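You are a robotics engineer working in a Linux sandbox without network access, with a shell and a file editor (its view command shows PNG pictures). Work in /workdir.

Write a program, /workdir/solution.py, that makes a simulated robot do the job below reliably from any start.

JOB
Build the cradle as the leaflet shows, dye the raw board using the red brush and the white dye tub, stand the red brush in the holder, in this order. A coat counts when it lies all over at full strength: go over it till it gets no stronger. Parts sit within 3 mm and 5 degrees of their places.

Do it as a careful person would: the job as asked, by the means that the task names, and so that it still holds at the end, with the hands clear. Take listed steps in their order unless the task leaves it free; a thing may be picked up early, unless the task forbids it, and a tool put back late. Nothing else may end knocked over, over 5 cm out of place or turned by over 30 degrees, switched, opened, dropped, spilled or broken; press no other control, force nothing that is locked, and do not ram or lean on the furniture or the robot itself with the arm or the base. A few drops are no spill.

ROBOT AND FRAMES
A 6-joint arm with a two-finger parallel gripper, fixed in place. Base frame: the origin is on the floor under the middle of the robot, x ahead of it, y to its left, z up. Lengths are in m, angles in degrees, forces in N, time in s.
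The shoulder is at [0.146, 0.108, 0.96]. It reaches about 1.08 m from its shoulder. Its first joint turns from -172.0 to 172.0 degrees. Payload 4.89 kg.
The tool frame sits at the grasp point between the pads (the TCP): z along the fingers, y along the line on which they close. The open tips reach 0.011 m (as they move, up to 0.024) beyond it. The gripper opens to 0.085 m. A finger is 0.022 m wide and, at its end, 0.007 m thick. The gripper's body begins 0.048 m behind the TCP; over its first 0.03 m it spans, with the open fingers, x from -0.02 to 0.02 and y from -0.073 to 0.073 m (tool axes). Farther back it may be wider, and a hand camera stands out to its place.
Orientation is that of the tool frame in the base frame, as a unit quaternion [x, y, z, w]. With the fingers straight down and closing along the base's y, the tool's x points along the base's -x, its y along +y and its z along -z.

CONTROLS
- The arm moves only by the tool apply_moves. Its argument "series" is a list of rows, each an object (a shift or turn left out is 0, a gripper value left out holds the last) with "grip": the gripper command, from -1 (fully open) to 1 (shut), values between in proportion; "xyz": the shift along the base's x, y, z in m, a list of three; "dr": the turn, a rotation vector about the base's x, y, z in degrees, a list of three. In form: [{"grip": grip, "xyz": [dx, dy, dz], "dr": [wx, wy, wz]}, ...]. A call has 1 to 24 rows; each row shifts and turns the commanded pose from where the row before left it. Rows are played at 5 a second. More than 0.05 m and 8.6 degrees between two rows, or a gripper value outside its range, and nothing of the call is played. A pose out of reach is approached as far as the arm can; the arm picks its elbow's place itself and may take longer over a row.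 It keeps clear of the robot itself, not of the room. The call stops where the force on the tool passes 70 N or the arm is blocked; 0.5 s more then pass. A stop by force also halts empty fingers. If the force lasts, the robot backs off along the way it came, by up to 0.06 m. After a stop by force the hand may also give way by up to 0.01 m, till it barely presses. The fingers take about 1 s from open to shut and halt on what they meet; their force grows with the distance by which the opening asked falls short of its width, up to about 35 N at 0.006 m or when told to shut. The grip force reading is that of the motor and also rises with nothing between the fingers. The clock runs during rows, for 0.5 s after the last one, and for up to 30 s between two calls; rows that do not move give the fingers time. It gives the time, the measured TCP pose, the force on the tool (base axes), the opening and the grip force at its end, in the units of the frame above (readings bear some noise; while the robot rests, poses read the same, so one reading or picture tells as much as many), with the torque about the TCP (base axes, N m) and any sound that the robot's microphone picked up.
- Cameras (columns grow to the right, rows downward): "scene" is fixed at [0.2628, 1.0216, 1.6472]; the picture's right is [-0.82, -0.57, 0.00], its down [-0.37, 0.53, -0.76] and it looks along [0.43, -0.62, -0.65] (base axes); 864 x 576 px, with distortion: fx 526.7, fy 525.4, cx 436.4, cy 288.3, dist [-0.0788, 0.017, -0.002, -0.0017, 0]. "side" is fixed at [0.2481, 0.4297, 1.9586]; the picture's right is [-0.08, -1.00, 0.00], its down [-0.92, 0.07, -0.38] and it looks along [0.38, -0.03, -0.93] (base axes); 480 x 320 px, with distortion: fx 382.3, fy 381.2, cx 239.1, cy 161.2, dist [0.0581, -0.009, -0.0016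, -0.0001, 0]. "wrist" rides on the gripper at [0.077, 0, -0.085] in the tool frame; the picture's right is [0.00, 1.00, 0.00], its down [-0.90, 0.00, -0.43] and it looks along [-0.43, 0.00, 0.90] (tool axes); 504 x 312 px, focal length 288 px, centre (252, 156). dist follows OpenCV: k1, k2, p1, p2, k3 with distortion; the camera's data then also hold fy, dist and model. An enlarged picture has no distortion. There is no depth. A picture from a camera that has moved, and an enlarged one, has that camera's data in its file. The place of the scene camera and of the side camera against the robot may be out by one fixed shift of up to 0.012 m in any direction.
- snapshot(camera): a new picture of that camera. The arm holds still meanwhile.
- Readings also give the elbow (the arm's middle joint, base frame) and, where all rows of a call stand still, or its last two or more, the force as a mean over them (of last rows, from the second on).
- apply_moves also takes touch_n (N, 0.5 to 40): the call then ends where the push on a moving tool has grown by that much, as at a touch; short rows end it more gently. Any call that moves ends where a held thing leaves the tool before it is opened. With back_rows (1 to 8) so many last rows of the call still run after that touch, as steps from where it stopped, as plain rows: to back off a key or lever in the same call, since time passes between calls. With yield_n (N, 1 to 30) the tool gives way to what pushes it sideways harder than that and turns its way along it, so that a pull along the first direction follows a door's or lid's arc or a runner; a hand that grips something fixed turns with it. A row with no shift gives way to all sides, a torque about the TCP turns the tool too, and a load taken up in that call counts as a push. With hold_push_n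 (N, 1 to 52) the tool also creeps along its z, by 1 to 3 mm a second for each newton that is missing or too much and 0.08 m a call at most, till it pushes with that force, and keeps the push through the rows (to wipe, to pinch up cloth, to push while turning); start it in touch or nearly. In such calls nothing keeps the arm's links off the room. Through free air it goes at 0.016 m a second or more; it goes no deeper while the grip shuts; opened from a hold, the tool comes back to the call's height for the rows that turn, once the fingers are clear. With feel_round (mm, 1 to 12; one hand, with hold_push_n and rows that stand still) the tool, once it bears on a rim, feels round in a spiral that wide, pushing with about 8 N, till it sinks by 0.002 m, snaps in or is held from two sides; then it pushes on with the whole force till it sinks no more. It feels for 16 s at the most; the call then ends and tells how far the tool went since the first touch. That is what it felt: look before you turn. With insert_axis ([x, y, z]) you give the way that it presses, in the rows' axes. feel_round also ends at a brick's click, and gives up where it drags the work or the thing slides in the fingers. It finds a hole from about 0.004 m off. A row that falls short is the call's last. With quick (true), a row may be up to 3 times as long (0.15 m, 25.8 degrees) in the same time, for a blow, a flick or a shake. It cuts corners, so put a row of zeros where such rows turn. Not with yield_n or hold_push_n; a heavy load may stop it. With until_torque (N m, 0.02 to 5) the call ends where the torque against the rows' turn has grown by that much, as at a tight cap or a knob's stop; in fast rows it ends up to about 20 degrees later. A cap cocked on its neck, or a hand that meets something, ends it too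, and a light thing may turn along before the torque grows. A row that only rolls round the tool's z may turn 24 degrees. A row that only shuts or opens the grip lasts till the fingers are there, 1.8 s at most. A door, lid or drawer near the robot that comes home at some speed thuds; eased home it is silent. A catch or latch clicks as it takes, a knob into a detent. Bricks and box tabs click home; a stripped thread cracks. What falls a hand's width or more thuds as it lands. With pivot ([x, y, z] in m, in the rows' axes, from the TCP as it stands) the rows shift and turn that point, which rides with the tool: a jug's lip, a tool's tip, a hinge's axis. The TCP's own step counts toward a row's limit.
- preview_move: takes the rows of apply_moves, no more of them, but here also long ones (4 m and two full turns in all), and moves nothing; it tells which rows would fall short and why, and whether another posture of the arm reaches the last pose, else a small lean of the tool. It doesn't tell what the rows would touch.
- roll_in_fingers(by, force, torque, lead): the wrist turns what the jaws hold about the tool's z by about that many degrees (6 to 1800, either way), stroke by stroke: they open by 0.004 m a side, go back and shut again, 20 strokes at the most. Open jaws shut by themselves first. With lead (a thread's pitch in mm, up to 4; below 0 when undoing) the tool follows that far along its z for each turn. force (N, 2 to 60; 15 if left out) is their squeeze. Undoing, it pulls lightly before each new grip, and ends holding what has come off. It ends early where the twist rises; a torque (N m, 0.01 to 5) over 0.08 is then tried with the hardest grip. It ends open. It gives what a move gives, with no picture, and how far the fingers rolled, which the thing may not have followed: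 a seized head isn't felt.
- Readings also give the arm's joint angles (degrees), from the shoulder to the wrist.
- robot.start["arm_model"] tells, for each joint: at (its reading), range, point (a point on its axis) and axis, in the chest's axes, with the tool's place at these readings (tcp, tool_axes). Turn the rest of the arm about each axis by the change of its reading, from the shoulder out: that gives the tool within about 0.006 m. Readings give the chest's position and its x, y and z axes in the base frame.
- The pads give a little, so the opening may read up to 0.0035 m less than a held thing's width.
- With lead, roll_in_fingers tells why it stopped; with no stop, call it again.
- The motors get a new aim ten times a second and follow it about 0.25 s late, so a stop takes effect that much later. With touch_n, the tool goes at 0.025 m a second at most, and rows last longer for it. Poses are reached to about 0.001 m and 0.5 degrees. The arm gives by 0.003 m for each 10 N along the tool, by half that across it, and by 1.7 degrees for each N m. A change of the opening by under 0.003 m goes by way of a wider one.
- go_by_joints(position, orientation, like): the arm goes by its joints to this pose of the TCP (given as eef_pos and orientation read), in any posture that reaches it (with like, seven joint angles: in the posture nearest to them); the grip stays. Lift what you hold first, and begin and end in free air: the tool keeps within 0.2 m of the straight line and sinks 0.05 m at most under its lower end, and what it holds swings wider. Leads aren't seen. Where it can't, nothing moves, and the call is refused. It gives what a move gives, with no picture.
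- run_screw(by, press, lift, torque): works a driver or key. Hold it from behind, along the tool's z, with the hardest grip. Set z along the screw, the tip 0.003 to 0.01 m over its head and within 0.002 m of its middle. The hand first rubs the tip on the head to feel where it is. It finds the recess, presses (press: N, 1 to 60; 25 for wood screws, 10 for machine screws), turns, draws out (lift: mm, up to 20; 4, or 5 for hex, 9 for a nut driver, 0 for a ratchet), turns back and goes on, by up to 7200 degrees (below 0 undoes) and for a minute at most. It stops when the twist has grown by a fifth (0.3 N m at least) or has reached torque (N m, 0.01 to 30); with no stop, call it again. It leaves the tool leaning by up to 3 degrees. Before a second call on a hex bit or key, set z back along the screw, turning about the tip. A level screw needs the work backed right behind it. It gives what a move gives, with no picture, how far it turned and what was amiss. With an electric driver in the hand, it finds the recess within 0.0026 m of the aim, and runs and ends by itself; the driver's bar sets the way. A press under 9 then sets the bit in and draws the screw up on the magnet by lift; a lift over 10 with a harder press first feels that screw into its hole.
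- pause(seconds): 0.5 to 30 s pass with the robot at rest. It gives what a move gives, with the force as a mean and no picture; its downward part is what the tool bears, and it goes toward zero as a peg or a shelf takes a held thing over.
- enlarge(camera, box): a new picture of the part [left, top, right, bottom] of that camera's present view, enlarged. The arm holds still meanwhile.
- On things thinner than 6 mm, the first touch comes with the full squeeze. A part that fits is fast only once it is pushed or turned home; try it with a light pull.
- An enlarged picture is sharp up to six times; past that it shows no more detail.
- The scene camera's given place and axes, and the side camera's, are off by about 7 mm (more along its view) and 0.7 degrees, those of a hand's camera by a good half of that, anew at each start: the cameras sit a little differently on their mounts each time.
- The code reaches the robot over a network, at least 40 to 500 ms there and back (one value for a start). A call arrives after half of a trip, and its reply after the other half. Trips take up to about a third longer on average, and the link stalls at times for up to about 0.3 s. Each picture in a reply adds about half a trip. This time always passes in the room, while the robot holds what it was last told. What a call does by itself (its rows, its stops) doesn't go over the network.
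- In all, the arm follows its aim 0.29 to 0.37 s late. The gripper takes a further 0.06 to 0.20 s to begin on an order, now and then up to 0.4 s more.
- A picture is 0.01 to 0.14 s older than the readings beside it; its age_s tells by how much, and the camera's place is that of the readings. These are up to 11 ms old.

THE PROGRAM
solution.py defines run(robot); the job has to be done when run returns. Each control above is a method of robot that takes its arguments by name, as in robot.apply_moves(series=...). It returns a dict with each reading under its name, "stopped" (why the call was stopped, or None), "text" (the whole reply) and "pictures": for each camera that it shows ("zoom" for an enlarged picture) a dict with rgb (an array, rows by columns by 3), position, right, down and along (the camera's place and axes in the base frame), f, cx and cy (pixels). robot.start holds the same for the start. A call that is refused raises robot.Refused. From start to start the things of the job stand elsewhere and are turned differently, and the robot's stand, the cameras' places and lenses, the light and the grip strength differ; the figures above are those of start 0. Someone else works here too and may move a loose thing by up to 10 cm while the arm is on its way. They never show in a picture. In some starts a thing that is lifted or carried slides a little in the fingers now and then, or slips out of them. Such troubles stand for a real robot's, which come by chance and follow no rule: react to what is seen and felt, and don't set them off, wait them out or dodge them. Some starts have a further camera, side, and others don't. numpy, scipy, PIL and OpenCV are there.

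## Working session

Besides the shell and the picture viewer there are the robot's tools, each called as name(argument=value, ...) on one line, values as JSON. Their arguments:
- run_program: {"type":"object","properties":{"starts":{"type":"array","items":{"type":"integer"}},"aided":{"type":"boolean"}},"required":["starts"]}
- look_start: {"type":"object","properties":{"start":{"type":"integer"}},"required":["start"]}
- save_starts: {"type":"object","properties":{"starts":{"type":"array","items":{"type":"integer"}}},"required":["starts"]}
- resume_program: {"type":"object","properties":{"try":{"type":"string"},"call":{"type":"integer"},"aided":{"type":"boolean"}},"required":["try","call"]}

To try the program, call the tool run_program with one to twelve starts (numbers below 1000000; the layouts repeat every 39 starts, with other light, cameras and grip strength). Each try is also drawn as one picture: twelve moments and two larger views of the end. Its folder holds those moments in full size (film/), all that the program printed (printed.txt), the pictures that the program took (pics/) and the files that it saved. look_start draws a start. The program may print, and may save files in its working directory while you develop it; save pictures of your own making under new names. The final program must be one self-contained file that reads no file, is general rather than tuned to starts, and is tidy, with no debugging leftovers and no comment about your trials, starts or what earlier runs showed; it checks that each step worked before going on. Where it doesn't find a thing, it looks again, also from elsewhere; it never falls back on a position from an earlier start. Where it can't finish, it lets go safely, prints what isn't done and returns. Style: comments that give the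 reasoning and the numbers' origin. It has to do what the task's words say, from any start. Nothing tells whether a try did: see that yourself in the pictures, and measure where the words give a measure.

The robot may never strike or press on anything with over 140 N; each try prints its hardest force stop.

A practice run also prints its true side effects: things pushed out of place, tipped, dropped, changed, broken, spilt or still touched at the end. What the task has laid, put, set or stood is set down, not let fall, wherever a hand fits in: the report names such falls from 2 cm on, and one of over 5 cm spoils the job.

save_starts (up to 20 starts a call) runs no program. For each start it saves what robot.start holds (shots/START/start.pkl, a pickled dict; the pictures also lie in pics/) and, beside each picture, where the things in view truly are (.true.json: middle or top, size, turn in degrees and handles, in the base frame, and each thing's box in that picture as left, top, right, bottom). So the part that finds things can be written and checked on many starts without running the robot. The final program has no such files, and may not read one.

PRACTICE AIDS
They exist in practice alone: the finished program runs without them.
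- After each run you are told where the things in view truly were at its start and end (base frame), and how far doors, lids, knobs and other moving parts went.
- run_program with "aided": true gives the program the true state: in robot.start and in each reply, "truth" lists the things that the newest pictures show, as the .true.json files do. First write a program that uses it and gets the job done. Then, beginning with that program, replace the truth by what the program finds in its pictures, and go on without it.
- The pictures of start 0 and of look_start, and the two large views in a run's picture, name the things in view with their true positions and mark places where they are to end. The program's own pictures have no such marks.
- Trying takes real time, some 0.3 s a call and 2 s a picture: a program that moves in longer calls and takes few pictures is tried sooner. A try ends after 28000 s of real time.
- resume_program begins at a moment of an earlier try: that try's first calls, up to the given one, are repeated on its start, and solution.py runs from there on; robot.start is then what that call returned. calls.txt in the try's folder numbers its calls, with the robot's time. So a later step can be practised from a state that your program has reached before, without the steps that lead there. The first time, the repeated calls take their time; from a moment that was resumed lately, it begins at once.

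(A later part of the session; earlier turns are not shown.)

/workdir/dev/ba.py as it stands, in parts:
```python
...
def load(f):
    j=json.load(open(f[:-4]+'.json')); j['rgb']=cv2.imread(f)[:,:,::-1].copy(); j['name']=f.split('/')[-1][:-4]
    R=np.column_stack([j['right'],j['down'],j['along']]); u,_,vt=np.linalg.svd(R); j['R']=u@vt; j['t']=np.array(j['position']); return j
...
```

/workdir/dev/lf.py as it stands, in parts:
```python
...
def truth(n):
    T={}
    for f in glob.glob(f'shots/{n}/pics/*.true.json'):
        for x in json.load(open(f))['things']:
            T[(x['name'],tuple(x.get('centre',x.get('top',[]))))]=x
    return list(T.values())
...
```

View /workdir/dev/s.png

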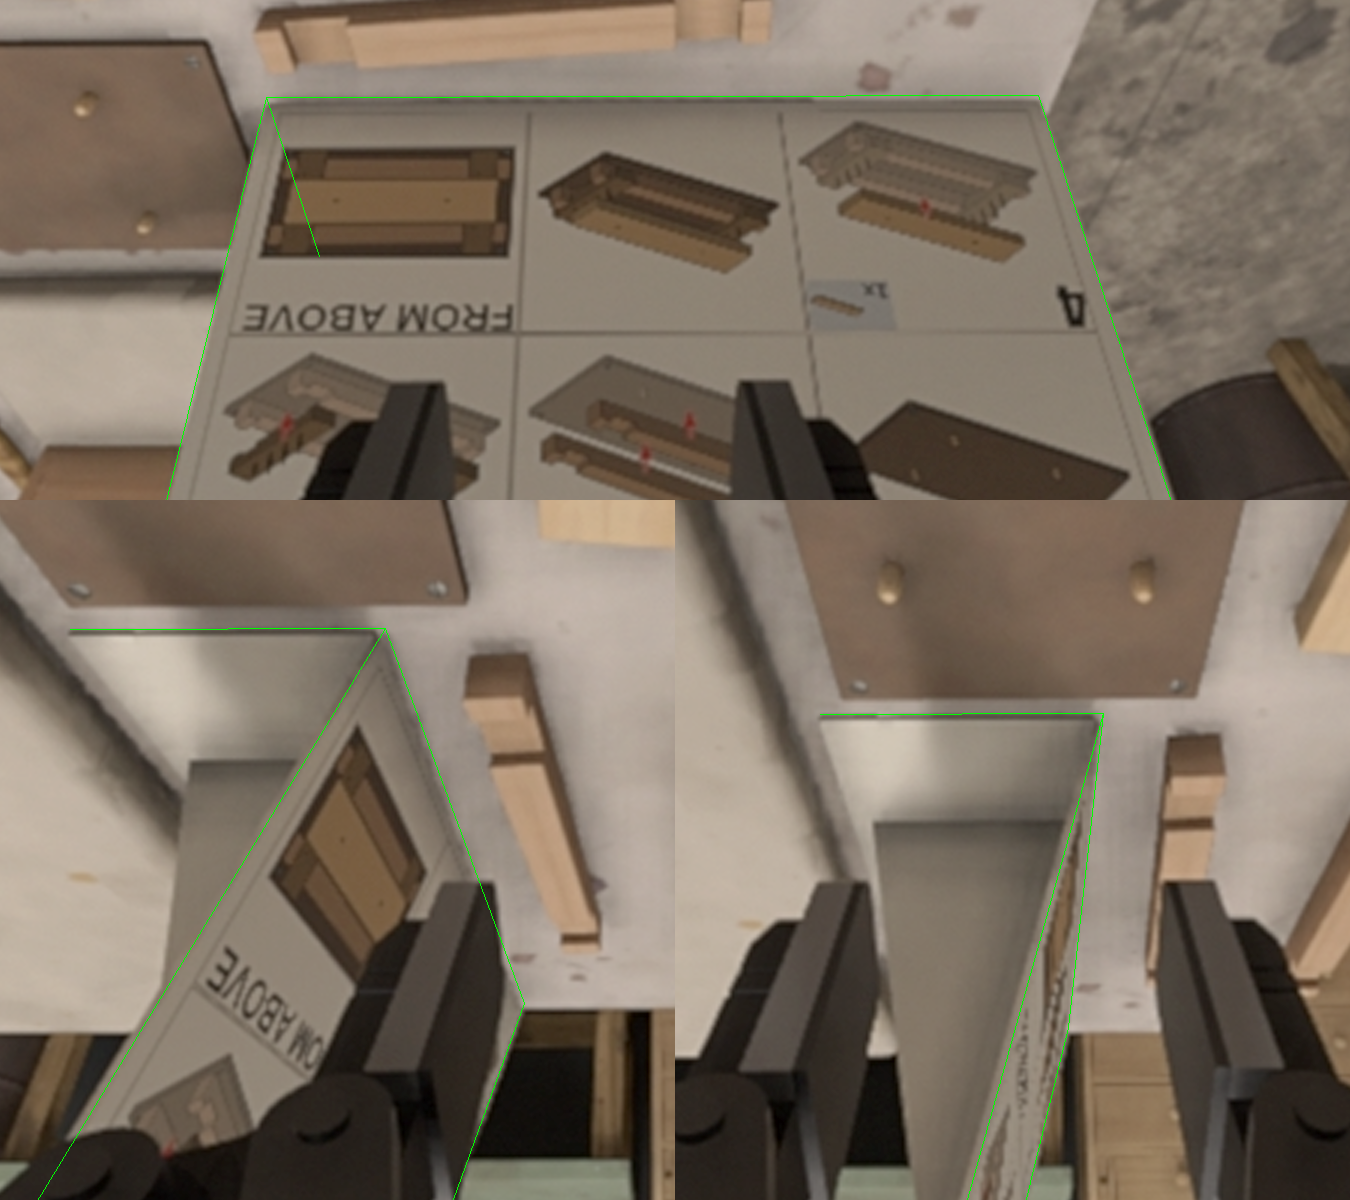

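```bash
mkdir -p /workdir/dev/src; cd /workdir/dev/src; df -h /workdir | tail -1; cat > 10_geometry.py <<'E'
import itertools

import cv2
import numpy as np
from scipy.spatial.transform import Rotation

MM = 0.001
inv = np.linalg.inv


class Trouble(Exception):
    """A step did not work; the text says which and how."""


class Lost(Trouble):
    """The thing that was held is no longer in the fingers."""


# ---------------------------------------------------------------- geometry
# A pose is a 4 x 4 matrix. A box is the 4 x 4 matrix that maps the cube [-1, 1]^3 onto it,
# so that `pose @ boxes` moves boxes.

def pose(position=(0, 0, 0), turn=(0, 0, 0)):
    """Pose from a position and a rotation vector in degrees."""
    result = np.eye(4)
    result[:3, :3] = Rotation.from_rotvec(turn, degrees=True).as_matrix()
    result[:3, 3] = position
    return result


def flat(position, yaw):
    return pose(position, (0, 0, yaw))


def raised(frame, height):
    return pose((0, 0, height)) @ frame


def apply(frame, points):
    return np.asarray(points) @ frame[:3, :3].T + frame[:3, 3]


def turn_of(frame):
    return Rotation.from_matrix(frame[:3, :3]).as_rotvec(degrees=True)


def yaw_of(frame):
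    return np.degrees(np.arctan2(frame[1, 0], frame[0, 0]))


def wrap(angle):
    return (angle + 180) % 360 - 180


def unit(vectors):
    return vectors / np.maximum(np.linalg.norm(vectors, axis=-1, keepdims=True), 1e-12)


def boxes(*spans):
    """Boxes from spans (x0, x1, y0, y1, z0, z1) in mm."""
    spans = np.reshape(spans, (-1, 3, 2)) * MM
    result = np.tile(np.eye(4), (len(spans), 1, 1))
    result[:, range(3), range(3)] = abs(spans[:, :, 1] - spans[:, :, 0]) / 2
    result[:, :3, 3] = spans.mean(axis=2)
    return result


def gaps(these, those):
    """For each of these boxes a lower bound of its distance to all of those (separating axes)."""
    apart = those[None, :, :3, 3] - these[:, None, :3, 3]
    extent = abs(these[:, :3, :3]).sum(2)[:, None] + abs(those[:, :3, :3]).sum(2)[None]
    gap = (abs(apart) - extent).max(2)
    i, j = np.nonzero(gap < 0.04)  # farther pairs need no closer test
    a, b = these[i, :3, :3], those[j, :3, :3]
    edges_a, edges_b = a.transpose(0, 2, 1), b.transpose(0, 2, 1)
    crossed = np.cross(edges_a[:, :, None], edges_b[:, None]).reshape(-1, 9, 3)
    axes = unit(np.concatenate([edges_a, edges_b, crossed], axis=1))
    along = abs(axes @ apart[i, j, :, None])[..., 0] - abs(axes @ a).sum(2) - abs(axes @ b).sum(2)
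    along[np.linalg.norm(axes, axis=2) < 0.5] = -np.inf  # parallel edges give no axis
    gap[i, j] = np.maximum(gap[i, j], along.max(1))
    return gap.min(1)


E
cat > 30_arm.py <<'E'
# ---------------------------------------------------------------- the arm
DOWN = pose(turn=(0, 180, 0))  # fingers down, closing along y, camera on the robot's side
WIDE_OPEN = 0.085
ROW_SHIFT, ROW_TURN = 0.04, 8.0  # per row, under the limits of 0.05 m and 8.6 degrees


def fingertip(opening):
    """How far the tips reach past the TCP: they swing on links 57 mm long, from 11 to 24 mm."""
    link = 0.05715
    return 0.024 - link + np.sqrt(link ** 2 - (opening / 2 - 0.0055) ** 2)


def hand_boxes(opening):
    """The hand's outline in the tool frame, from its data sheet and from pictures of it."""
    half, tip = opening / 2 / MM, fingertip(opening) / MM
    knuckle = 63.5 + 0.27 * half
    spans = [(-20, 20, -knuckle, knuckle, -100, -55), (-20, 20, -45, 45, -55, -48),  # palm
             (-40, 40, -40, 40, -300, -78),  # body and wrist
             (-57, 100, -16, 16, -135, -81)]  # camera, its strut and the plug opposite
    for side in (-1, 1):
        spans += [(-11, 11, side * half, side * (half + 14), tip - 40, tip),
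                  (-18, 18, side * half, side * min(half + 34, 73), tip - 62, tip - 40),
                  (-18, 18, side * half, side * min(half + 42, 75), -56, tip - 62)]
    return boxes(*spans)


class Arm:
    """Moves the tool through poses and keeps track of the pose that it is told to hold."""

    def __init__(self, robot):
        self.robot = robot
        self.reading = robot.start
        self.aim = self.tool
        self.shut = False
        model = robot.start["arm_model"]
        point, axis = np.array(model["point"]), np.array(model["axis"])

        def link(a, b):
            return np.linalg.norm(np.cross(point[b] - point[a], axis[1]))

        self.shoulder = point[0] + robot.start["chest position"]
        self.length = link(1, 3) + link(3, 4)
        self.side_offset = (point[5] - point[0]) @ axis[1]
        self.wrist_offset = (point[5] - point[6]) @ axis[5]
        self.hand_length = (model["tcp"] - point[5]) @ axis[6]
        self.roll_limit = model["range"][6][1]

    @property
    def tool(self):
        turn = Rotation.from_quat(self.reading["orientation"]).as_rotvec(degrees=True)
        return pose(self.reading["eef_pos"], turn)

    @property
    def opening(self):
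        return self.reading["gripper_width"]

    @property
    def force(self):
        return np.array(self.reading["ft_force"])

    def posture(self, tools):
        """Shoulder heading, forearm end and wrist roll for tool poses, in closed form."""
        centre = tools[:, :3, 3] - self.hand_length * tools[:, :3, 2] - self.shoulder
        distance = np.hypot(centre[:, 0], centre[:, 1])
        heading = (np.arctan2(centre[:, 1], centre[:, 0])
                   - np.arcsin(np.minimum(self.side_offset / distance, 1)))
        left = np.column_stack([-np.sin(heading), np.cos(heading), 0 * heading])
        outward = unit(np.cross(tools[:, :3, 2], left))
        forearm_end = centre - self.wrist_offset * outward - self.side_offset * left
        roll = np.arctan2((outward * tools[:, :3, 1]).sum(1), -(outward * tools[:, :3, 0]).sum(1))
        return np.degrees(heading), forearm_end, np.degrees(roll)

    def spare_reach(self, tools):
        """How much farther the arm could stretch at each pose; below 0 it does not get there."""
        _, forearm_end, roll = self.posture(np.reshape(tools, (-1, 4, 4)))
        spare = self.length - np.linalg.norm(forearm_end, axis=1)
        return np.where(abs(roll) < self.roll_limit - 4, spare, -1.0)

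    def line(self, start, end, step=ROW_SHIFT):
        """Poses on a straight line, a row apart, turning the way that the last joint allows."""
        ends = np.array([start, end])
        heading, _, roll = self.posture(ends)
        # The turn is split into a lean and a yaw; the yaw is unwrapped by the joint's angle.
        spin = Rotation.from_matrix((ends @ DOWN)[:, :3, :3])
        quat = spin.as_quat()
        yaw = np.degrees(2 * np.arctan2(quat[:, 2], quat[:, 3]))
        yaw = heading - roll + wrap(yaw - heading + roll)
        lean = (spin * Rotation.from_euler("z", -yaw[:, None], degrees=True)).as_rotvec(degrees=True)
        angle = abs(yaw[1] - yaw[0]) + np.linalg.norm(lean[1] - lean[0])
        shift = end[:3, 3] - start[:3, 3]
        rows = int(np.ceil(max(np.linalg.norm(shift) / step, angle / ROW_TURN, 1)))
        return [pose(start[:3, 3] + s * shift, lean[0] + s * (lean[1] - lean[0]))
                @ flat((0, 0, 0), yaw[0] + s * (yaw[1] - yaw[0])) @ DOWN
                for s in np.arange(1, rows + 1) / rows]

    def follow(self, path, **options):
        """Runs through the poses; returns why the robot stopped early, or None."""
        for first in range(0, len(path), 24):
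            stretch = [self.aim] + list(path[first:first + 24])
            rows = [{"xyz": (b[:3, 3] - a[:3, 3]).tolist(), "dr": turn_of(b @ inv(a)).tolist()}
                    for a, b in zip(stretch, stretch[1:])]
            self.reading = self.robot.apply_moves(series=rows, **options)
            self.aim = stretch[-1]
            if self.reading["stopped"]:
                self.aim = self._aim_after_stop(stretch)
                return self.reading["stopped"]
        return None

    def _aim_after_stop(self, stretch):
        """A stop leaves the aim on the rows' line, as far as the tool got."""
        first, last = stretch[0], stretch[-1]
        way = unit(last[:3, 3] - first[:3, 3])
        aim = pose(way * ((self.tool[:3, 3] - first[:3, 3]) @ way)) @ first
        off = inv(aim) @ self.tool
        on_line = np.linalg.norm(off[:3, 3]) < 0.003 and np.linalg.norm(turn_of(off)) < 1
        return aim if on_line else self.tool

    def straight(self, end, step=ROW_SHIFT, **options):
        return self.follow(self.line(self.aim, end, step), **options)

    def rest(self, rows=1):
        return self.follow([self.aim] * rows)

    def grip(self, opening):
        """Sets the fingers to that opening; 0 shuts them with the full force."""
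        command = float(np.clip(1 - 2 * opening / WIDE_OPEN, -1, 1))
        self.reading = self.robot.apply_moves(series=[{"grip": command}])
        self.shut = opening == 0


E
cd /workdir; grep -h -i "stop" runs/0*/printed.txt | sed 's/[-0-9.]\+/N/g' | cut -c1-260 | sort | uniq -c | sort -rn | head; head -30 runs/007_start0/calls.txt; ls runs/007_start0 runs/007_start0/pics | head -40
```

```text
/dev/vda        252G  1.6G   80G   2% /
      5 stopped stopped in row N: the force on the tool changed by as much as was asked; the commanded pose now lies on the row's line, as far along as the tool got
      5 stopped in row N: the force on the tool changed by as much as was asked; the commanded pose now lies on the row's line, as far along as the tool got
      1 taken dict_keys(['stopped', 'text', 'taken', 'pictures'])
      1 stopped None
      1 dict_keys(['stopped', 'text', 'clock', 'eef_pos', 'orientation', 'ft_force', 'ft_torque', 'gripper_width', 'grasp_force', 'joint angles', 'elbow', "joints allow a turn about the tool's z of", 'chest position', 'chest axes', 'pictures'])
1 4.2 s apply_moves
2 8.3 s apply_moves
3 10.0 s apply_moves
4 11.5 s apply_moves
5 13.1 s apply_moves
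6 14.4 s apply_moves
7 14.5 s snapshot
8 16.3 s apply_moves
9 16.4 s snapshot
10 19.4 s apply_moves
11 21.4 s apply_moves
12 21.5 s snapshot
13 24.7 s apply_moves
14 26.1 s apply_moves
15 26.1 s snapshot
16 27.5 s apply_moves
17 29.1 s apply_moves
18 29.1 s snapshot
19 31.7 s apply_moves
20 32.6 s apply_moves
21 34.2 s apply_moves
22 35.7 s apply_moves
23 37.1 s apply_moves
24 37.2 s snapshot
25 39.0 s apply_moves
26 39.0 s snapshot
27 41.6 s apply_moves
28 42.7 s apply_moves
29 42.8 s snapshot
30 44.6 s apply_moves
runs/007_start0:
calls.txt
film
film.png
pics
printed.txt
solution.py

runs/007_start0/pics:
000_scene.json
000_scene.png
000_side.json
000_side.png
000_wrist.json
000_wrist.png
009_wrist.json
009_wrist.png
011_wrist.json
011_wrist.png
015_wrist.json
015_wrist.png
018_wrist.json
018_wrist.png
022_wrist.json
022_wrist.png
029_wrist.json
029_wrist.png
032_wrist.json
032_wrist.png
035_wrist.json
035_wrist.png
039_wrist.json
039_wrist.png
042_wrist.json
042_wrist.png
043_side.json
043_side.png
051_wrist.json
051_wrist.png
053_wrist.json
```

```bash
cd /workdir/dev/src; cat > 20_shapes.py <<'E'
# ---------------------------------------------------------------- the things
def inside(points, solid):
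    local = np.einsum("bij,nj->nbi", inv(solid)[:, :3], np.column_stack([points, np.ones(len(points))]))
    return (abs(local) < 1).all(2).any(1)


def edges_of(solid, spacing):
    """Points on the outer edges of a union of boxes, with the normals of the two faces at each."""
    found = []
    for box, along, a, b in itertools.product(solid, range(3), (-1, 1), (-1, 1)):
        half, first, second = (box[:3, (along + k) % 3] for k in range(3))
        count = max(int(2 * np.linalg.norm(half) / spacing), 1)
        for s in (np.arange(count) + 0.5) * 2 / count - 1:
            found.append([box[:3, 3] + s * half + a * first + b * second,
                          unit(a * first), unit(b * second)])
    point, one, other = np.transpose(found, (1, 0, 2))
    seam = inside(point + 1e-4 * (one - other), solid) | inside(point + 1e-4 * (other - one), solid)
    return np.array(found)[~seam]


class Shape:
    """A kind of thing: origin in the middle of its foot, x along it, z up; spans in mm."""

    def __init__(self, name, spans, extras=(), spacing=0.004):
        self.name = name
        self.solid = boxes(*spans)
        self.hull = boxes(*spans, *extras)  # with pins and nails, which are too thin to outline
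        self.edges = edges_of(self.solid, spacing)
        reach = abs(self.solid[:, :3, :3]).sum(2) + abs(self.solid[:, :3, 3])
        self.size = reach.max(0) * (2, 2, 1)


def mirrored(*spans):
    return [(side * x0, side * x1, *rest) for x0, x1, *rest in spans for side in (-1, 1)]


PLATE = Shape("plate", [(-129.5, 129.5, -71.5, 71.5, 0, 9)],
              mirrored((56, 64, 38, 46, 9, 23), (56, 64, -46, -38, 9, 23)))
BEARER = Shape("bearer", [(-125, 125, -12, 12, 0, 16), (-78.5, 78.5, -12, 12, 16, 24)]
               + mirrored((111, 125, -12, 12, 16, 24)))
BAR = Shape("nail bar", [(-68, 68, -15, 15, 5, 19), (-29, 29, -15, 15, 0, 5)]
            + mirrored((55, 68, -15, 15, 0, 5)), [(-38, 38, -7, 7, 19, 36)], spacing=0.003)
BOARD = Shape("board", [(-112, 112, -28, 28, 0, 17)])
HOLDER = Shape("holder", [(-29.5, 29.5, -20.5, 20.5, 0, 60)], spacing=0.003)
BRUSH = Shape("brush", [(-13, 13, -6, 6, 0, 65), (-8, 8, -6, 6, 65, 165)])
TUB = Shape("tub", [(-44, 44, -18, 18, 0, 56), (-18, 18, -44, 44, 0, 56), (-35, 35, -35, 35, 0, 56)])
LEAFLET = Shape("leaflet", [(-210, 210, -121, 0, 0, 3)])
LEAFLET.hull = np.concatenate([LEAFLET.hull, pose(turn=(15, 0, 0)) @ boxes((-210, 210, -60, 0, 0, 306))])


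class Thing:
    def __init__(self, shape, frame):
        self.shape, self.frame = shape, frame

    @property
    def place(self):
        return self.frame[:3, 3]


E
cat > 40_plan.py <<'E'
# ---------------------------------------------------------------- planning
LIFT = 0.05  # clears the tallest part on the bench (a nail bar, 36 mm) with room for a tilt


class Planner:
    """Chooses grasps, viewpoints and routes that the arm reaches and that touch nothing."""

    def __init__(self, arm, mount):
        self.arm, self.mount = arm, mount
        self.things = []
        self.fixtures = boxes((0, 2000, -2000, 2000, 0, 0))

    def obstacles(self, *without):
        return np.concatenate([self.fixtures] + [thing.frame @ thing.shape.hull
                                                 for thing in self.things if thing not in without])

    def room(self, tools, moving, obstacles):
        """Clearance at each tool pose, of the boxes that ride with it and of the forearm's end."""
        tools = np.reshape(tools, (-1, 4, 4))
        joint = np.tile(boxes((-65, 65) * 3), (len(tools), 1, 1))
        joint[:, :3, 3] = self.arm.posture(tools)[1] + self.arm.shoulder
        placed = np.concatenate([tools[:, None] @ moving, joint[:, None]], axis=1)
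        return gaps(placed.reshape(-1, 4, 4), obstacles).reshape(len(tools), -1).min(1)

    def grasps(self, shape):
        """Tool poses in a part's frame that take it by its long sides, and a cost for each."""
        tip = fingertip(shape.size[1])
        landmarks = shape.edges[(abs(shape.edges[:, 1:, 1]).max(1) < 0.5)
                                & (shape.edges[:, 0, 2] > shape.size[2] - MM), 0]
        span = shape.size[0] / 4 if shape is not BAR else 0.008
        found, costs = [], []
        for side, lean, share, depth in itertools.product(
                (0, 180), range(-30, 45, 5), np.linspace(-1, 1, 9), (0.003, 0.010)):
            sin, cos = np.sin(np.radians(lean)), np.cos(np.radians(lean))
            # The pads bear about 14 mm past the TCP; their lowest corner stays `depth` over the foot.
            place = (share * span + 0.014 * sin, 0, depth + tip * cos + 0.011 * abs(sin))
            grasp = flat((0, 0, 0), side) @ pose(place, (0, lean, 0)) @ DOWN
            seen = apply(inv(grasp @ self.mount), landmarks)
            slope = seen[:, 1] / seen[:, 2]
            in_view = ((seen[:, 2] > 0) & (slope > -0.44) & (slope < 0.3)).any()
            found.append(grasp)
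            costs.append(abs(share * span) / 0.04 + abs(lean) / 60 + (depth > 0.005) * 1.5 + (not in_view) * 3)
        return np.array(found), np.array(costs)

    def strain(self, tools, opening, obstacles):
        """Cost of working at these poses: it grows as clearance or reach run short."""
        both = np.concatenate([tools, raised(tools, LIFT)])
        room = self.room(both, hand_boxes(opening), obstacles).reshape(2, -1).min(0)
        reach = self.arm.spare_reach(both).reshape(2, -1).min(0)
        cost = np.maximum(0.012 - room, 0) / 0.003 + np.maximum(0.02 - reach, 0) / 0.006
        return np.where((room > 0.001) & (reach > 0.003), cost, np.inf)

    def best_grasp(self, part, start, goal, support=None):
        """The cheapest grasp that serves at both poses of the part, and its cost."""
        grasps, cost = self.grasps(part.shape)
        opening = part.shape.size[1] + 0.010
        cost = cost + self.strain(start @ grasps, opening, self.obstacles(part))
        usable = np.isfinite(cost)
        if usable.any():
            cost[usable] += self.strain(goal @ grasps[usable], opening, self.obstacles(part, support))
        return grasps[np.argmin(cost)], cost.min()


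E
cat > ../build.py <<'E'
import glob,sys,os
os.chdir('/workdir')
fs=sorted(glob.glob('dev/src/[0-8]*.py'))
extra=[f'dev/src/{a}.py' for a in sys.argv[1:]]
open('solution.py','w').write(''.join(open(f).read() for f in fs+extra).rstrip()+'\n')
E
cd /workdir; python3 dev/build.py; cat > dev/tplan.py <<'E'
import sys,pickle,time; sys.path[:0]=['.','dev']
from solution import *
from lf import truth
class R: pass
def camframe(c):
    T=np.eye(4); T[:3,:4]=np.column_stack([c['right'],c['down'],c['along'],c['position']]); return T
def world(n):
    r=R(); r.start=pickle.load(open(f'shots/{n}/start.pkl','rb')); arm=Arm(r)
    P=Planner(arm,inv(arm.tool)@camframe(r.start['pictures']['wrist']))
    T=truth(n); h=[x for x in T if 'brush' in x['name']][0]['centre']
    pl=Thing(PLATE,flat((h[0]-0.0228,h[1]+0.305,0.8),90))
    P.things=[pl,Thing(HOLDER,flat((h[0],h[1],0.8),0)),Thing(BRUSH,flat((h[0],h[1],0.804),0)),Thing(LEAFLET,flat((h[0]-0.058,h[1]+0.665,0.8),90))]
    for x in T:
        for k,s,dy in (('bearer',BEARER,0),('bar',BAR,90),('board',BOARD,0),('tub',TUB,0)):
            if x['name'].endswith(k): P.things.append(Thing(s,flat((*x['centre'][:2],0.8),x['yaw']+dy)))
    P.fixtures=pl.frame@boxes((-1500,1000,-1000,300,-100,-10),(-1500,1000,-1000,-95,0,40),(-1500,1000,-1000,-210,0,150))
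    return arm,P,pl
def desc(g):
    side=g[0,0]>0; G=flat((0,0,0),180*side)@g; lean=turn_of(G@DOWN)[1]
    return f"s{int(side)} l{lean:3.0f} o{(G[0,3]-0.014*np.sin(np.radians(lean)))*1000:3.0f}"
if __name__=='__main__':
  for n in range(25):
    arm,P,pl=world(n); out=[]; t=time.time()
    for shape,seats,sym in ((BEARER,[flat((0,-0.042,0.009),0),flat((0,0.042,0.009),0)],(0,180)),(BAR,[flat((0.095,0,0.02),-90),flat((-0.095,0,0.02),-90)],(0,)),(BOARD,[flat((0,0,0.056),0)],(0,180))):
        parts=[x for x in P.things if x.shape is shape]
        for seat in seats:
            best=min(((*P.best_grasp(p,p.frame,pl.frame@seat@flat((0,0,0),s),pl if shape is BEARER else None),p,s) for p in parts for s in sym),key=lambda x:x[1])
            g,c,p,s=best; parts.remove(p); p.frame=pl.frame@seat@flat((0,0,0),s)
            out.append(f"{desc(g)} c{c:4.1f}")
    print(n,' | '.join(out),f'{time.time()-t:.1f}s')
E
python3 dev/tplan.py
```

```text
0 s0 l -0 o-16 c 0.4 | s0 l-15 o  0 c 2.6 | s0 l-25 o -6 c 6.4 | s0 l-30 o -6 c 0.9 | s0 l -0 o-42 c 1.1 4.7s
1 s1 l -0 o-16 c 0.4 | s0 l-15 o  0 c 0.2 | s0 l-30 o -2 c 4.2 | s0 l-30 o -4 c 2.1 | s0 l -0 o-42 c 1.1 4.7s
2 s1 l -0 o-16 c 0.4 | s0 l -0 o-16 c 2.6 | s0 l-30 o -2 c 4.2 | s0 l -0 o  0 c 0.0 | s0 l -0 o-42 c 1.1 4.3s
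3 s0 l -0 o-16 c 0.4 | s0 l-15 o  0 c 0.9 | s0 l-30 o -2 c 4.2 | s0 l -0 o  0 c 0.0 | s1 l -0 o-42 c 2.8 4.8s
4 s1 l-15 o  0 c 1.9 | s0 l-30 o-62 c inf | s0 l-30 o -2 c 4.2 | s0 l -0 o  0 c 0.0 | s0 l 15 o-42 c 2.3 4.1s
5 s0 l -0 o-16 c 0.4 | s0 l -0 o-16 c 0.4 | s0 l-30 o -2 c 4.2 | s0 l -0 o  0 c 0.0 | s1 l 10 o-42 c 1.2 4.9s
6 s0 l -0 o-16 c 0.4 | s0 l-15 o  0 c 0.2 | s0 l-30 o -8 c inf | s0 l -0 o  0 c 0.0 | s0 l -0 o-42 c 1.1 4.8s
7 s0 l-15 o  0 c 1.9 | s1 l-15 o  0 c 1.2 | s0 l-30 o -2 c 4.2 | s0 l  5 o  6 c 0.2 | s0 l -0 o-42 c 1.1 5.0s
8 s1 l -0 o-16 c 0.4 | s0 l-15 o  0 c 0.2 | s0 l-30 o -2 c 4.2 | s0 l-10 o  0 c 0.2 | s1 l -0 o-42 c 1.1 4.9s
9 s1 l -0 o-16 c 2.2 | s0 l-15 o  0 c 0.2 | s0 l-25 o -8 c 4.6 | s0 l-10 o -2 c 0.2 | s0 l -0 o-42 c 1.1 4.5s
10 s0 l -0 o-16 c 0.4 | s0 l-15 o  0 c 0.2 | s0 l-30 o -2 c 4.2 | s0 l -5 o  0 c 0.1 | s1 l 10 o-42 c 2.5 4.8s
11 s1 l -0 o-16 c 0.4 | s0 l-30 o-62 c inf | s0 l-30 o -2 c 4.2 | s0 l  5 o  0 c 0.1 | s0 l -0 o-42 c 1.1 4.5s
12 s1 l-15 o  0 c 1.9 | s0 l  5 o-16 c 1.9 | s0 l-30 o -2 c 4.2 | s0 l-30 o -4 c 0.6 | s0 l -0 o-42 c 1.1 4.9s
13 s1 l -0 o-16 c 1.3 | s0 l-15 o  0 c 0.2 | s0 l-30 o -2 c 4.2 | s0 l 15 o  0 c 0.2 | s0 l -0 o-42 c 1.1 4.4s
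14 s0 l -0 o-16 c 0.4 | s1 l-15 o  0 c 0.2 | s0 l-30 o -2 c 4.2 | s0 l -0 o  0 c 1.5 | s0 l 15 o-42 c 1.3 4.9s
15 s0 l -0 o-16 c 1.1 | s0 l-15 o  0 c 0.2 | s0 l-30 o -2 c 4.2 | s0 l-30 o -8 c inf | s0 l -0 o-42 c 1.1 4.4s
16 s0 l -5 o-16 c 0.5 | s0 l-15 o  0 c 0.2 | s0 l-30 o -2 c 4.2 | s0 l -0 o  0 c 0.0 | s1 l -0 o-42 c 1.1 4.9s
17 s0 l -0 o-16 c 0.4 | s0 l-30 o-62 c inf | s0 l-30 o -2 c 4.2 | s0 l-10 o -2 c 0.2 | s1 l -0 o-42 c 1.1 4.3s
18 s1 l -0 o-16 c 3.0 | s0 l-15 o  0 c 0.2 | s0 l-30 o -2 c 4.2 | s0 l -0 o  0 c 0.0 | s0 l 10 o-42 c 1.7 4.3s
19 s0 l 30 o  0 c 2.5 | s1 l-15 o  0 c 0.6 | s0 l-30 o -2 c 4.2 | s0 l -5 o  4 c 2.2 | s1 l -0 o-42 c 1.1 4.6s
20 s0 l -0 o-16 c 0.4 | s0 l-15 o  0 c 3.8 | s0 l-30 o -2 c 4.2 | s0 l  5 o -2 c 0.1 | s0 l -0 o-42 c 1.1 4.9s
21 s1 l -0 o-16 c 3.5 | s0 l -5 o-16 c 0.5 | s0 l-30 o -2 c 4.2 | s0 l-10 o  0 c 0.2 | s0 l -0 o-42 c 3.5 4.6s
22 s1 l -0 o-16 c 0.4 | s0 l-15 o  0 c 0.2 | s0 l-30 o -2 c 4.2 | s0 l -0 o  0 c 0.0 | s0 l -0 o-42 c 1.1 4.8s
23 s1 l-30 o-16 c 3.6 | s0 l-20 o-62 c 2.1 | s0 l-30 o -2 c 4.2 | s0 l -0 o  0 c 0.0 | s0 l-25 o-28 c 1.1 4.2s
24 s0 l -0 o-16 c 0.4 | s1 l-20 o-62 c 3.6 | s0 l-30 o -2 c 4.2 | s0 l -0 o  0 c 0.0 | s1 l -0 o-42 c 1.1 4.5s
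```

```bash
cd /workdir/dev/src; python3 - <<'E'
s=open('30_arm.py').read()
a=s.index('def hand_boxes'); b=s.index('class Arm')
s=s[:a]+'''def hand_boxes(opening):
    """The hand's outline in the tool frame, from the figures given and from pictures of it."""
    half, tip = opening / 2 / MM, fingertip(opening) / MM
    spans = [(-20, 20, -45, 45, -100, -48), (-40, 40, -40, 40, -300, -78),  # palm, body and wrist
             (-57, 99, -15, 15, -135, -82)]  # camera, its strut and the plug opposite
    # Each finger hangs on a slanting link, 16 mm thick, from its heel up to the knuckle.
    heel, knuckle = np.array([half + 25, tip - 51]), np.array([57 + 0.17 * half, -63 - 0.55 * half])
    slant = np.degrees(np.arctan2(knuckle[0] - heel[0], heel[1] - knuckle[1]))
    length = np.linalg.norm(knuckle - heel)
    side = np.concatenate([
        boxes((-11, 11, half, half + 14, tip - 42, tip), (-19, 19, half, half + 22, -50, tip - 42),
              (-15, 15, 0, knuckle[0] + 6, -100, knuckle[1])),
        pose((0, *heel * MM), (slant, 0, 0)) @ boxes((-15, 15, -8, 8, -length - 6, 6))])
    return np.concatenate([boxes(*spans), side, flat((0, 0, 0), 180) @ side])


'''+s[b:]
open('30_arm.py','w').write(s)
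E
cat > 40_plan.py <<'E'
# ---------------------------------------------------------------- planning
LIFT = 0.05  # clears the tallest part on the bench (a nail bar, 36 mm) with room for a tilt
PLAY = 0.010  # the fingers come down this much wider than the part


class Planner:
    """Chooses grasps, viewpoints and routes that the arm reaches and that touch nothing."""

    def __init__(self, arm, eye):
        self.arm, self.eye = arm, eye
        self.things = []
        self.fixtures = boxes((0, 2000, -2000, 2000, 0, 0))

    def obstacles(self, *without):
        return np.concatenate([self.fixtures] + [thing.frame @ thing.shape.hull
                                                 for thing in self.things if thing not in without])

    def room(self, tools, moving, obstacles):
        """Clearance at each tool pose, of the boxes that ride with it and of the forearm's end."""
        tools = np.reshape(tools, (-1, 4, 4))
        joint = np.tile(boxes((-65, 65) * 3), (len(tools), 1, 1))
        joint[:, :3, 3] = self.arm.posture(tools)[1] + self.arm.shoulder
        placed = np.concatenate([tools[:, None] @ moving, joint[:, None]], axis=1)
        return gaps(placed.reshape(-1, 4, 4), obstacles).reshape(len(tools), -1).min(1)

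    def route(self, end, moving, obstacles, step):
        """Poses from the present aim to `end`: the shortest of some detours that keeps clear."""
        start = self.arm.aim
        a, b = start[:3, 3], end[:3, 3]
        options = [[start, end]]
        for rise, back in itertools.product((0, 0.04, 0.1, 0.2, 0.3), (0, 0.08, 0.16, 0.26)):
            z, x = max(a[2], b[2]) + rise, min(a[0], b[0]) - back
            for xa, xb in ((a[0] - back, b[0] - back), (x, x)):
                for turned in (start, end):
                    up, over, above = start.copy(), turned.copy(), end.copy()
                    up[:3, 3], above[:3, 3] = (xa, a[1], z), (xb, b[1], z)
                    over[:3, 3] = (up if turned is end else above)[:3, 3]
                    options += [[start, up, above, end], [start, up, over, above, end]]
        options.sort(key=lambda way: 0.02 * len(way) + sum(
            np.linalg.norm(q[:3, 3] - p[:3, 3]) for p, q in zip(way, way[1:])))
        # 25 mm cover the corners that the arm cuts; the ends may be tighter than that.
        wanted = min(0.025, self.room([start, end], moving, obstacles).min() - MM)
        reach = min(0.008, self.arm.spare_reach([start, end]).min() - MM)
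        best_room, best = min(0.002, wanted - MM), None
        for way in options:
            fine = np.array([t for p, q in zip(way, way[1:]) for t in self.arm.line(p, q, 0.015)])
            if self.arm.spare_reach(fine).min() < reach:
                continue
            room = self.room(fine, moving, obstacles).min()
            if room > best_room:
                best_room, best = room, way
            if room >= wanted:
                break
        if best is None:
            raise Trouble("found no clear route")
        # A still row at each corner lets the arm catch up with its aim.
        return [t for p, q in zip(best, best[1:]) for t in self.arm.line(p, q, step) + [q]]

    def viewpoint(self, target, distance, yaw, moving, tilt=(0, 0)):
        """A tool pose that shows `target` in the part of the picture that the fingers leave free.

        The view is straight down (or tilted as asked) where the arm can; else it leans toward the robot.
        """
        ray = self.eye.mount[:3, :3] @ unit(np.array([0, -0.2, 1]))  # about row 100
        upright = pose(turn=(0, np.degrees(np.arctan2(-ray[0], ray[2])), 0)) @ DOWN
        outward = unit((target - self.arm.shoulder) * (1, 1, 0))
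        options = sorted(itertools.product(range(0, 51, 5), (0, -15, 15, -30, 30, -60, 60, -90, 90), (1, 1.25, 1.6)),
                         key=lambda o: o[0] + abs(o[1]) / 3 + 60 * (o[2] - 1))
        tools = np.array([
            pose(target, lean * np.cross((0, 0, -1), outward)) @ pose(turn=(*tilt, 0))
            @ flat((0, 0, 0), yaw + spin) @ upright @ pose(-self.eye.mount[:3, 3] - ray * distance * farther)
            for lean, spin, farther in options])
        good = (self.arm.spare_reach(tools) > 0.02) & (self.room(tools, moving, self.obstacles()) > 0.025)
        if not good.any():
            raise Trouble("found no place to look from")
        return tools[np.argmax(good)]

    def grasps(self, shape):
        """Tool poses in a part's frame that take it by its long sides, and a cost for each."""
        tip = fingertip(shape.size[1])
        landmarks = shape.edges[(abs(shape.edges[:, 1:, 1]).max(1) < 0.5)
                                & (shape.edges[:, 0, 2] > shape.size[2] - MM), 0]
        span = shape.size[0] / 4 if shape is not BAR else 0.008
        found, costs = [], []
        for side, lean, share, depth in itertools.product(
                (0, 180), range(-35, 45, 5), np.linspace(-1, 1, 9), (0.003, 0.008)):
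            sin, cos = np.sin(np.radians(lean)), np.cos(np.radians(lean))
            # The pads bear about 14 mm past the TCP; their lowest corner stays `depth` over the foot.
            place = (share * span + 0.014 * sin, 0, depth + tip * cos + 0.011 * abs(sin))
            grasp = flat((0, 0, 0), side) @ pose(place, (0, lean, 0)) @ DOWN
            # A slide along the part shows only if the camera sees an end or a notch.
            seen = apply(inv(grasp @ self.eye.mount), landmarks)
            slope = seen[:, 1] / seen[:, 2]
            in_view = ((seen[:, 2] > 0) & (slope > -0.44) & (slope < 0.3)).any()
            found.append(grasp)
            costs.append(abs(share * span) / 0.03 + abs(lean) / 90 + (depth > 0.005) * 1.5 + (not in_view) * 4)
        return np.array(found), np.array(costs)

    def strain(self, tools, opening, obstacles):
        """Cost of working at these poses: it grows as clearance or reach run short."""
        both = np.concatenate([tools, raised(tools, LIFT)])
        room = self.room(both, hand_boxes(opening), obstacles).reshape(2, -1).min(0)
        reach = self.arm.spare_reach(both).reshape(2, -1).min(0)
        cost = np.maximum(0.010 - room, 0) / 0.003 + np.maximum(0.02 - reach, 0) / 0.006
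        return np.where((room > 0.001) & (reach > 0.003), cost, np.inf)

    def best_grasp(self, part, start, goal, support=None):
        """The cheapest grasp that serves at both poses of the part: cost, grasp and roll.

        Beside the leaflet the knuckles need room, so the hand may come down rolled a few degrees
        about the part's length; the part turns flush with the pads as they shut.
        """
        grasps, cost = self.grasps(part.shape)
        opening = part.shape.size[1] + PLAY
        cost = cost + self.strain(goal @ grasps, opening, self.obstacles(part, support))
        grasps, cost = grasps[np.isfinite(cost)], cost[np.isfinite(cost)]
        best = (np.inf, None, None)
        for angle in (0, -5, 5) if len(grasps) else ():
            middle = pose((0, 0, part.shape.size[2] / 2))
            roll = middle @ pose(turn=(angle, 0, 0)) @ inv(middle)
            total = cost + abs(angle) / 3 + self.strain(start @ roll @ grasps, opening, self.obstacles(part))
            if total.min() < best[0]:
                best = (total.min(), grasps[np.argmin(total)], roll)
        return best


E
cd /workdir; python3 dev/build.py; python3 - <<'E'
s=open('dev/tplan.py').read()
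s=s.replace("P=Planner(arm,inv(arm.tool)@camframe(r.start['pictures']['wrist']))","e=R(); e.mount=inv(arm.tool)@camframe(r.start['pictures']['wrist']); P=Planner(arm,e)")
s=s.replace("key=lambda x:x[1]","key=lambda x:x[0]").replace("g,c,p,s=best","c,g,ro,p,s=best").replace('out.append(f"{desc(g)} c{c:4.1f}")','out.append(f"{desc(g)} r{turn_of(ro)[0]:2.0f} c{c:4.1f}" if g is not None else "-"*24)')
open('dev/tplan.py','w').write(s)
E
python3 dev/tplan.py
```

```text
0 s0 l-15 o  0 r 0 c 0.2 | s0 l-15 o  0 r 0 c 0.5 | s1 l 40 o  8 r 0 c 3.8 | s0 l -0 o  0 r 0 c 0.0 | s0 l-25 o-28 r 0 c 1.2 8.0s
1 s0 l-15 o  0 r 0 c 0.2 | s0 l-15 o  0 r 0 c 0.2 | s1 l 40 o  8 r 0 c 2.3 | s0 l-25 o -6 r 0 c 0.5 | s0 l-25 o-28 r 0 c 1.2 8.6s
2 s1 l-15 o  0 r 0 c 0.2 | s0 l -0 o-16 r 0 c 0.6 | s1 l 40 o  8 r 0 c 2.3 | s0 l -0 o  0 r 0 c 0.0 | s0 l-25 o-28 r 0 c 1.2 7.6s
3 s0 l-15 o  0 r 0 c 0.2 | s0 l-15 o  0 r 0 c 0.2 | s1 l 40 o  8 r 0 c 2.3 | s0 l -0 o  0 r 0 c 0.0 | s1 l-30 o-28 r 0 c 2.4 7.4s
4 s1 l-25 o  0 r 0 c 0.4 | s1 l -0 o-16 r 5 c 2.2 | s1 l 40 o  8 r 0 c 2.3 | s0 l -0 o  0 r 0 c 0.0 | s0 l -0 o-42 r 0 c 1.5 7.6s
5 s0 l-15 o  0 r 0 c 0.2 | s0 l-15 o  0 r 0 c 0.2 | s0 l-35 o -8 r 0 c 2.6 | s0 l -0 o  0 r 0 c 0.0 | s1 l 35 o-28 r 0 c 1.3 7.6s
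6 s0 l-15 o  0 r 0 c 0.2 | s0 l-15 o  0 r 0 c 0.2 | ------------------------ | s0 l -0 o  0 r 0 c 0.0 | s0 l-25 o-28 r 0 c 1.2 7.4s
7 s0 l-20 o  0 r 0 c 0.4 | s1 l-15 o  0 r 0 c 0.2 | s1 l 40 o  6 r 0 c 2.5 | s0 l -0 o  0 r 0 c 0.0 | s0 l-25 o-28 r 0 c 1.2 8.1s
8 s0 l-15 o  0 r 0 c 0.2 | s0 l-15 o  0 r 0 c 0.2 | s0 l-35 o -8 r 0 c 2.6 | s0 l -0 o  0 r 0 c 0.0 | s1 l-25 o-28 r 0 c 1.2 6.7s
9 s1 l-15 o  0 r 0 c 1.5 | s0 l-15 o  0 r 0 c 0.2 | s1 l 40 o  8 r 0 c 2.3 | s0 l -0 o  0 r 0 c 0.0 | s0 l-25 o-28 r 0 c 1.2 6.9s
10 s0 l-15 o  0 r 0 c 0.2 | s0 l-15 o  0 r 0 c 0.2 | s0 l-35 o -8 r 0 c 2.6 | s0 l -0 o  0 r 0 c 0.0 | s1 l -0 o-42 r 0 c 2.0 7.3s
11 s1 l-15 o  0 r 0 c 0.2 | s1 l-15 o  0 r 5 c 3.0 | s1 l 40 o  8 r 0 c 2.3 | s0 l -0 o  0 r 0 c 0.0 | s0 l-25 o-28 r 0 c 1.2 8.0s
12 s1 l-25 o  0 r 0 c 0.4 | s1 l-15 o  0 r 0 c 0.4 | s1 l 40 o  8 r 0 c 2.3 | s0 l-20 o  0 r 0 c 0.2 | s0 l -0 o-42 r 0 c 1.4 7.7s
13 s1 l-15 o  0 r 0 c 0.7 | s0 l-15 o  0 r 0 c 0.2 | s0 l-35 o -8 r 0 c 2.6 | s0 l 15 o  0 r 0 c 0.2 | s0 l-25 o-28 r 0 c 1.2 6.9s
14 s0 l-15 o  0 r 0 c 0.2 | s1 l-15 o  0 r 0 c 0.2 | s1 l 40 o  8 r 0 c 2.3 | s0 l -0 o  0 r 0 c 0.0 | s1 l 35 o-28 r 0 c 1.3 8.1s
15 s0 l-15 o  0 r 0 c 0.4 | s0 l-15 o  0 r 0 c 0.2 | s1 l 40 o  8 r 0 c 2.3 | s0 l 15 o  6 r 5 c 6.4 | s0 l-25 o-28 r 0 c 1.2 7.7s
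16 s0 l-15 o  0 r 0 c 0.2 | s0 l-15 o  0 r 0 c 0.2 | s0 l-35 o -8 r 0 c 2.6 | s0 l -0 o  0 r 0 c 0.0 | s1 l-25 o-28 r 0 c 1.2 8.3s
17 s0 l-15 o  0 r 0 c 0.2 | s1 l-15 o  0 r 5 c 1.9 | s1 l 40 o  8 r 0 c 2.3 | s0 l -5 o  0 r 0 c 0.1 | s1 l-25 o-28 r 0 c 1.2 8.4s
18 s1 l-15 o  0 r 0 c 2.5 | s0 l-15 o  0 r 0 c 0.2 | s0 l-35 o -8 r 0 c 2.6 | s0 l -0 o  0 r 0 c 0.0 | s0 l -5 o-42 r 0 c 1.5 8.7s
19 s0 l 30 o  0 r 0 c 0.9 | s1 l-15 o  0 r 0 c 0.2 | s1 l 40 o  8 r 0 c 2.3 | s0 l -0 o  0 r 0 c 0.0 | s0 l-25 o-28 r 0 c 1.2 7.0s
20 s0 l-15 o  0 r 0 c 0.2 | s0 l-15 o  0 r 0 c 1.7 | s1 l 40 o  8 r 0 c 2.3 | s0 l -0 o  0 r 0 c 0.0 | s0 l-25 o-28 r 0 c 1.2 7.6s
21 s1 l-15 o  0 r 0 c 2.9 | s1 l-15 o  0 r 0 c 0.2 | s1 l 40 o  8 r 0 c 2.3 | s0 l -0 o  0 r 0 c 0.0 | s0 l-30 o-28 r 0 c 3.0 7.5s
22 s0 l-15 o  0 r 0 c 0.2 | s0 l-15 o  0 r 0 c 0.2 | s1 l 40 o  8 r 0 c 2.3 | s0 l -0 o  0 r 0 c 0.0 | s0 l-25 o-28 r 0 c 1.2 8.1s
23 s1 l-35 o-16 r 0 c 1.7 | s0 l-20 o  0 r 0 c 0.5 | s1 l 40 o  8 r 0 c 2.3 | s0 l -0 o  0 r 0 c 0.0 | s0 l-25 o-28 r 0 c 1.2 5.9s
24 s0 l-15 o  0 r 0 c 0.2 | s1 l-20 o  0 r 0 c 1.7 | s1 l 40 o  8 r 0 c 2.3 | s0 l -0 o  0 r 0 c 0.0 | s0 l-25 o-28 r 0 c 1.2 8.0s
```

```bash
cd /workdir; for r in 009 010 011; do echo "== $r"; grep -v "^import\|^from" runs/${r}_start0/solution.py | sed -n '/^def run/,$p' | head -60; done; cat dev/coat.py
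```

```text
== 009
def run(robot):
    a=A(robot); a.Rc=R0
    PL=np.array([0.7545,0.290])
    a.go([0.778,-0.015,1.03],R0); a.grip(0.04)
    a.go([0.778,-0.015,0.945],step=0.02,say='down'); a.grip(0)
    a.go([0.778,-0.015,1.03],step=0.01,say='up',tail=2)
    ZB=1.012
    def dip():
        a.go([a.c[0],a.c[1],1.03]); a.go([0.777,0.097,1.03]); a.go([0.777,0.097,0.955],step=0.02,tail=3); a.go([0.777,0.097,1.03],step=0.02)
    def pic():
        a.go([a.c[0],a.c[1],1.03]); a.go([0.777,0.097,1.03],tail=1); a.zoom([PL[0],0.25,0.87],0.17,'side')
    def stroke(x,y0,y1,step,d=0.0015):
        a.go([x,y0,1.03]); a.go([x,y0,ZB-d],step=0.01); a.go([x,y1,ZB-d],step=step,say='stroke')
    pic()
    for k in range(6):
        dip()
        stroke(PL[0]-0.016,0.19,0.39,0.01)
        pic()
    dip()
    for k in range(6):
        stroke(PL[0]+0.016,0.19,0.39,0.02)
        pic()
    a.zoom([*PL,0.87],0.14)
    a.truth()
== 010
def run(robot):
    a=A(robot); a.Rc=R0
    PL=np.array([0.7545,0.292])
    ZB=1.012
    def dip():
        a.go([a.c[0],a.c[1],1.03]); a.go([0.777,0.097,1.03]); a.go([0.777,0.097,0.955],step=0.02,tail=3); a.go([0.777,0.097,1.03],step=0.02)
    def pic():
        a.go([a.c[0],a.c[1],1.03]); a.go([0.777,0.097,1.03],tail=1); a.zoom([PL[0],0.25,0.87],0.17,'side')
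    def stroke(x,y0,y1,step,d=0.0015,n=1):
        a.go([x,y0,1.03]); a.go([x,y0,ZB-d],step=0.01)
        for i in range(n):
            a.go([x,y1,ZB-d],step=step,say='stroke'); y0,y1=y1,y0
    pic()
    for k in range(4):
        dip()
        stroke(PL[0],0.395,0.19,0.01)
        pic()
    dip()
    stroke(PL[0]+0.008,0.395,0.19,0.01,n=4); pic()
    dip()
    stroke(PL[0]-0.008,0.395,0.19,0.01,n=4); pic()
    dip()
    stroke(PL[0],0.215,0.195,0.002,n=6); pic()
    dip()
    stroke(PL[0]-0.026,0.395,0.19,0.01,n=4,d=0.001); pic()
    # side face
    dip()
    x=PL[0]-0.028-0.013
    a.go([x-0.01,0.24,1.03]); a.go([x-0.01,0.24,ZB-0.014],step=0.01)
    a.go([x+0.002,0.24,ZB-0.014],step=0.001,touch_n=1.0,say='side')
    for i in range(3):
        a.go([x,0.33,ZB-0.014],step=0.01,say='s'); a.go([x,0.24,ZB-0.014],step=0.01,say='s')
    a.go([x-0.005,0.24,ZB-0.014]); pic()
    a.zoom([*PL,0.87],0.14)
    a.truth()
== 011
def run(robot):
    a=A(robot); a.Rc=R0
    PL=np.array([0.7545,0.290])
    a.go([0.778,-0.015,1.03],R0); a.grip(0.04)
    a.go([0.778,-0.015,0.945],step=0.02,say='down'); a.grip(0)
    a.go([0.778,-0.015,1.03],step=0.01,say='up',tail=2)
    ZB=1.012
    def dip(z=0.955,wait=5):
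        a.go([a.c[0],a.c[1],1.03]); a.go([0.777,0.097,1.03]); a.go([0.777,0.097,z],step=0.02,tail=3); a.go([0.777,0.097,1.0],step=0.02); robot.pause(seconds=wait); a.go([0.777,0.097,1.03])
    def pic():
        a.go([a.c[0],a.c[1],1.03]); a.go([0.777,0.097,1.03],tail=1); a.zoom([PL[0],0.25,0.87],0.17,'side')
    def stroke(x,y0,y1,step,d=0.0015,n=1,wait=0):
        a.go([x,y0,1.03]); a.go([x,y0,ZB-d],step=0.01)
        if wait: robot.pause(seconds=wait)
        for i in range(n):
            a.go([x,y1,ZB-d],step=step,say='stroke'); y0,y1=y1,y0
    pic()
    dip()
    stroke(PL[0],0.29,0.29,0.01,n=0,wait=3); pic()
    stroke(PL[0],0.286,0.294,0.004,n=2); pic()
    stroke(PL[0],0.286,0.294,0.004,n=6); pic()
    stroke(PL[0],0.286,0.294,0.004,n=10); pic()
    stroke(PL[0]-0.025,0.346,0.354,0.004,n=10); pic()
    stroke(PL[0],0.185,0.193,0.004,n=10); pic()
    stroke(PL[0],0.22,0.26,0.01,n=4,d=-0.003); pic()
    stroke(PL[0],0.22,0.26,0.01,n=4,d=-0.001); pic()
    stroke(PL[0],0.19,0.395,0.02,n=2); pic()
    stroke(PL[0],0.19,0.395,0.02,n=2); pic()
    stroke(PL[0],0.19,0.395,0.02,n=4); pic()
    a.zoom([*PL,0.87],0.14)
    a.truth()
import sys,glob,cv2,numpy as np
f0=sorted(glob.glob('runs/009_start0/pics/*zoom.png'))[-14]
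fs=sorted(glob.glob(sys.argv[1]+'/pics/*zoom.png'))[-int(sys.argv[2]):-1]
src=np.float32([[20,136],[333,115],[341,186],[24,208]])
dst=np.float32([[0,0],[224,0],[224,56],[0,56]])*3+15
H=cv2.getPerspectiveTransform(src,dst)
out=[]
def rat(f):
    im=cv2.warpPerspective(cv2.imread(f).astype(np.float32),H,(224*3+30,56*3+50),flags=cv2.INTER_LINEAR)
    return cv2.GaussianBlur(im[:,:,0],(0,0),1.5)/cv2.GaussianBlur(im[:,:,2],(0,0),1.5)
r0=rat(f0)
for f in fs:
    r=rat(f)/r0
    print(f[-12:], 'mid',np.round(r[15+3*28,15+3*np.array([6,16,24,36,70,112,160,190,198,210,216])],2),'across',np.round(r[15+3*np.arange(2,56,4),15+3*112],2))
    out.append(cv2.applyColorMap(np.clip((1.05-r)/0.6*255,0,255).astype(np.uint8),cv2.COLORMAP_TURBO))
if len(out)%2: out.append(out[0]*0)
cv2.imwrite('dev/s.png',np.vstack([np.hstack(out[i:i+2]) for i in range(0,len(out),2)]))
```

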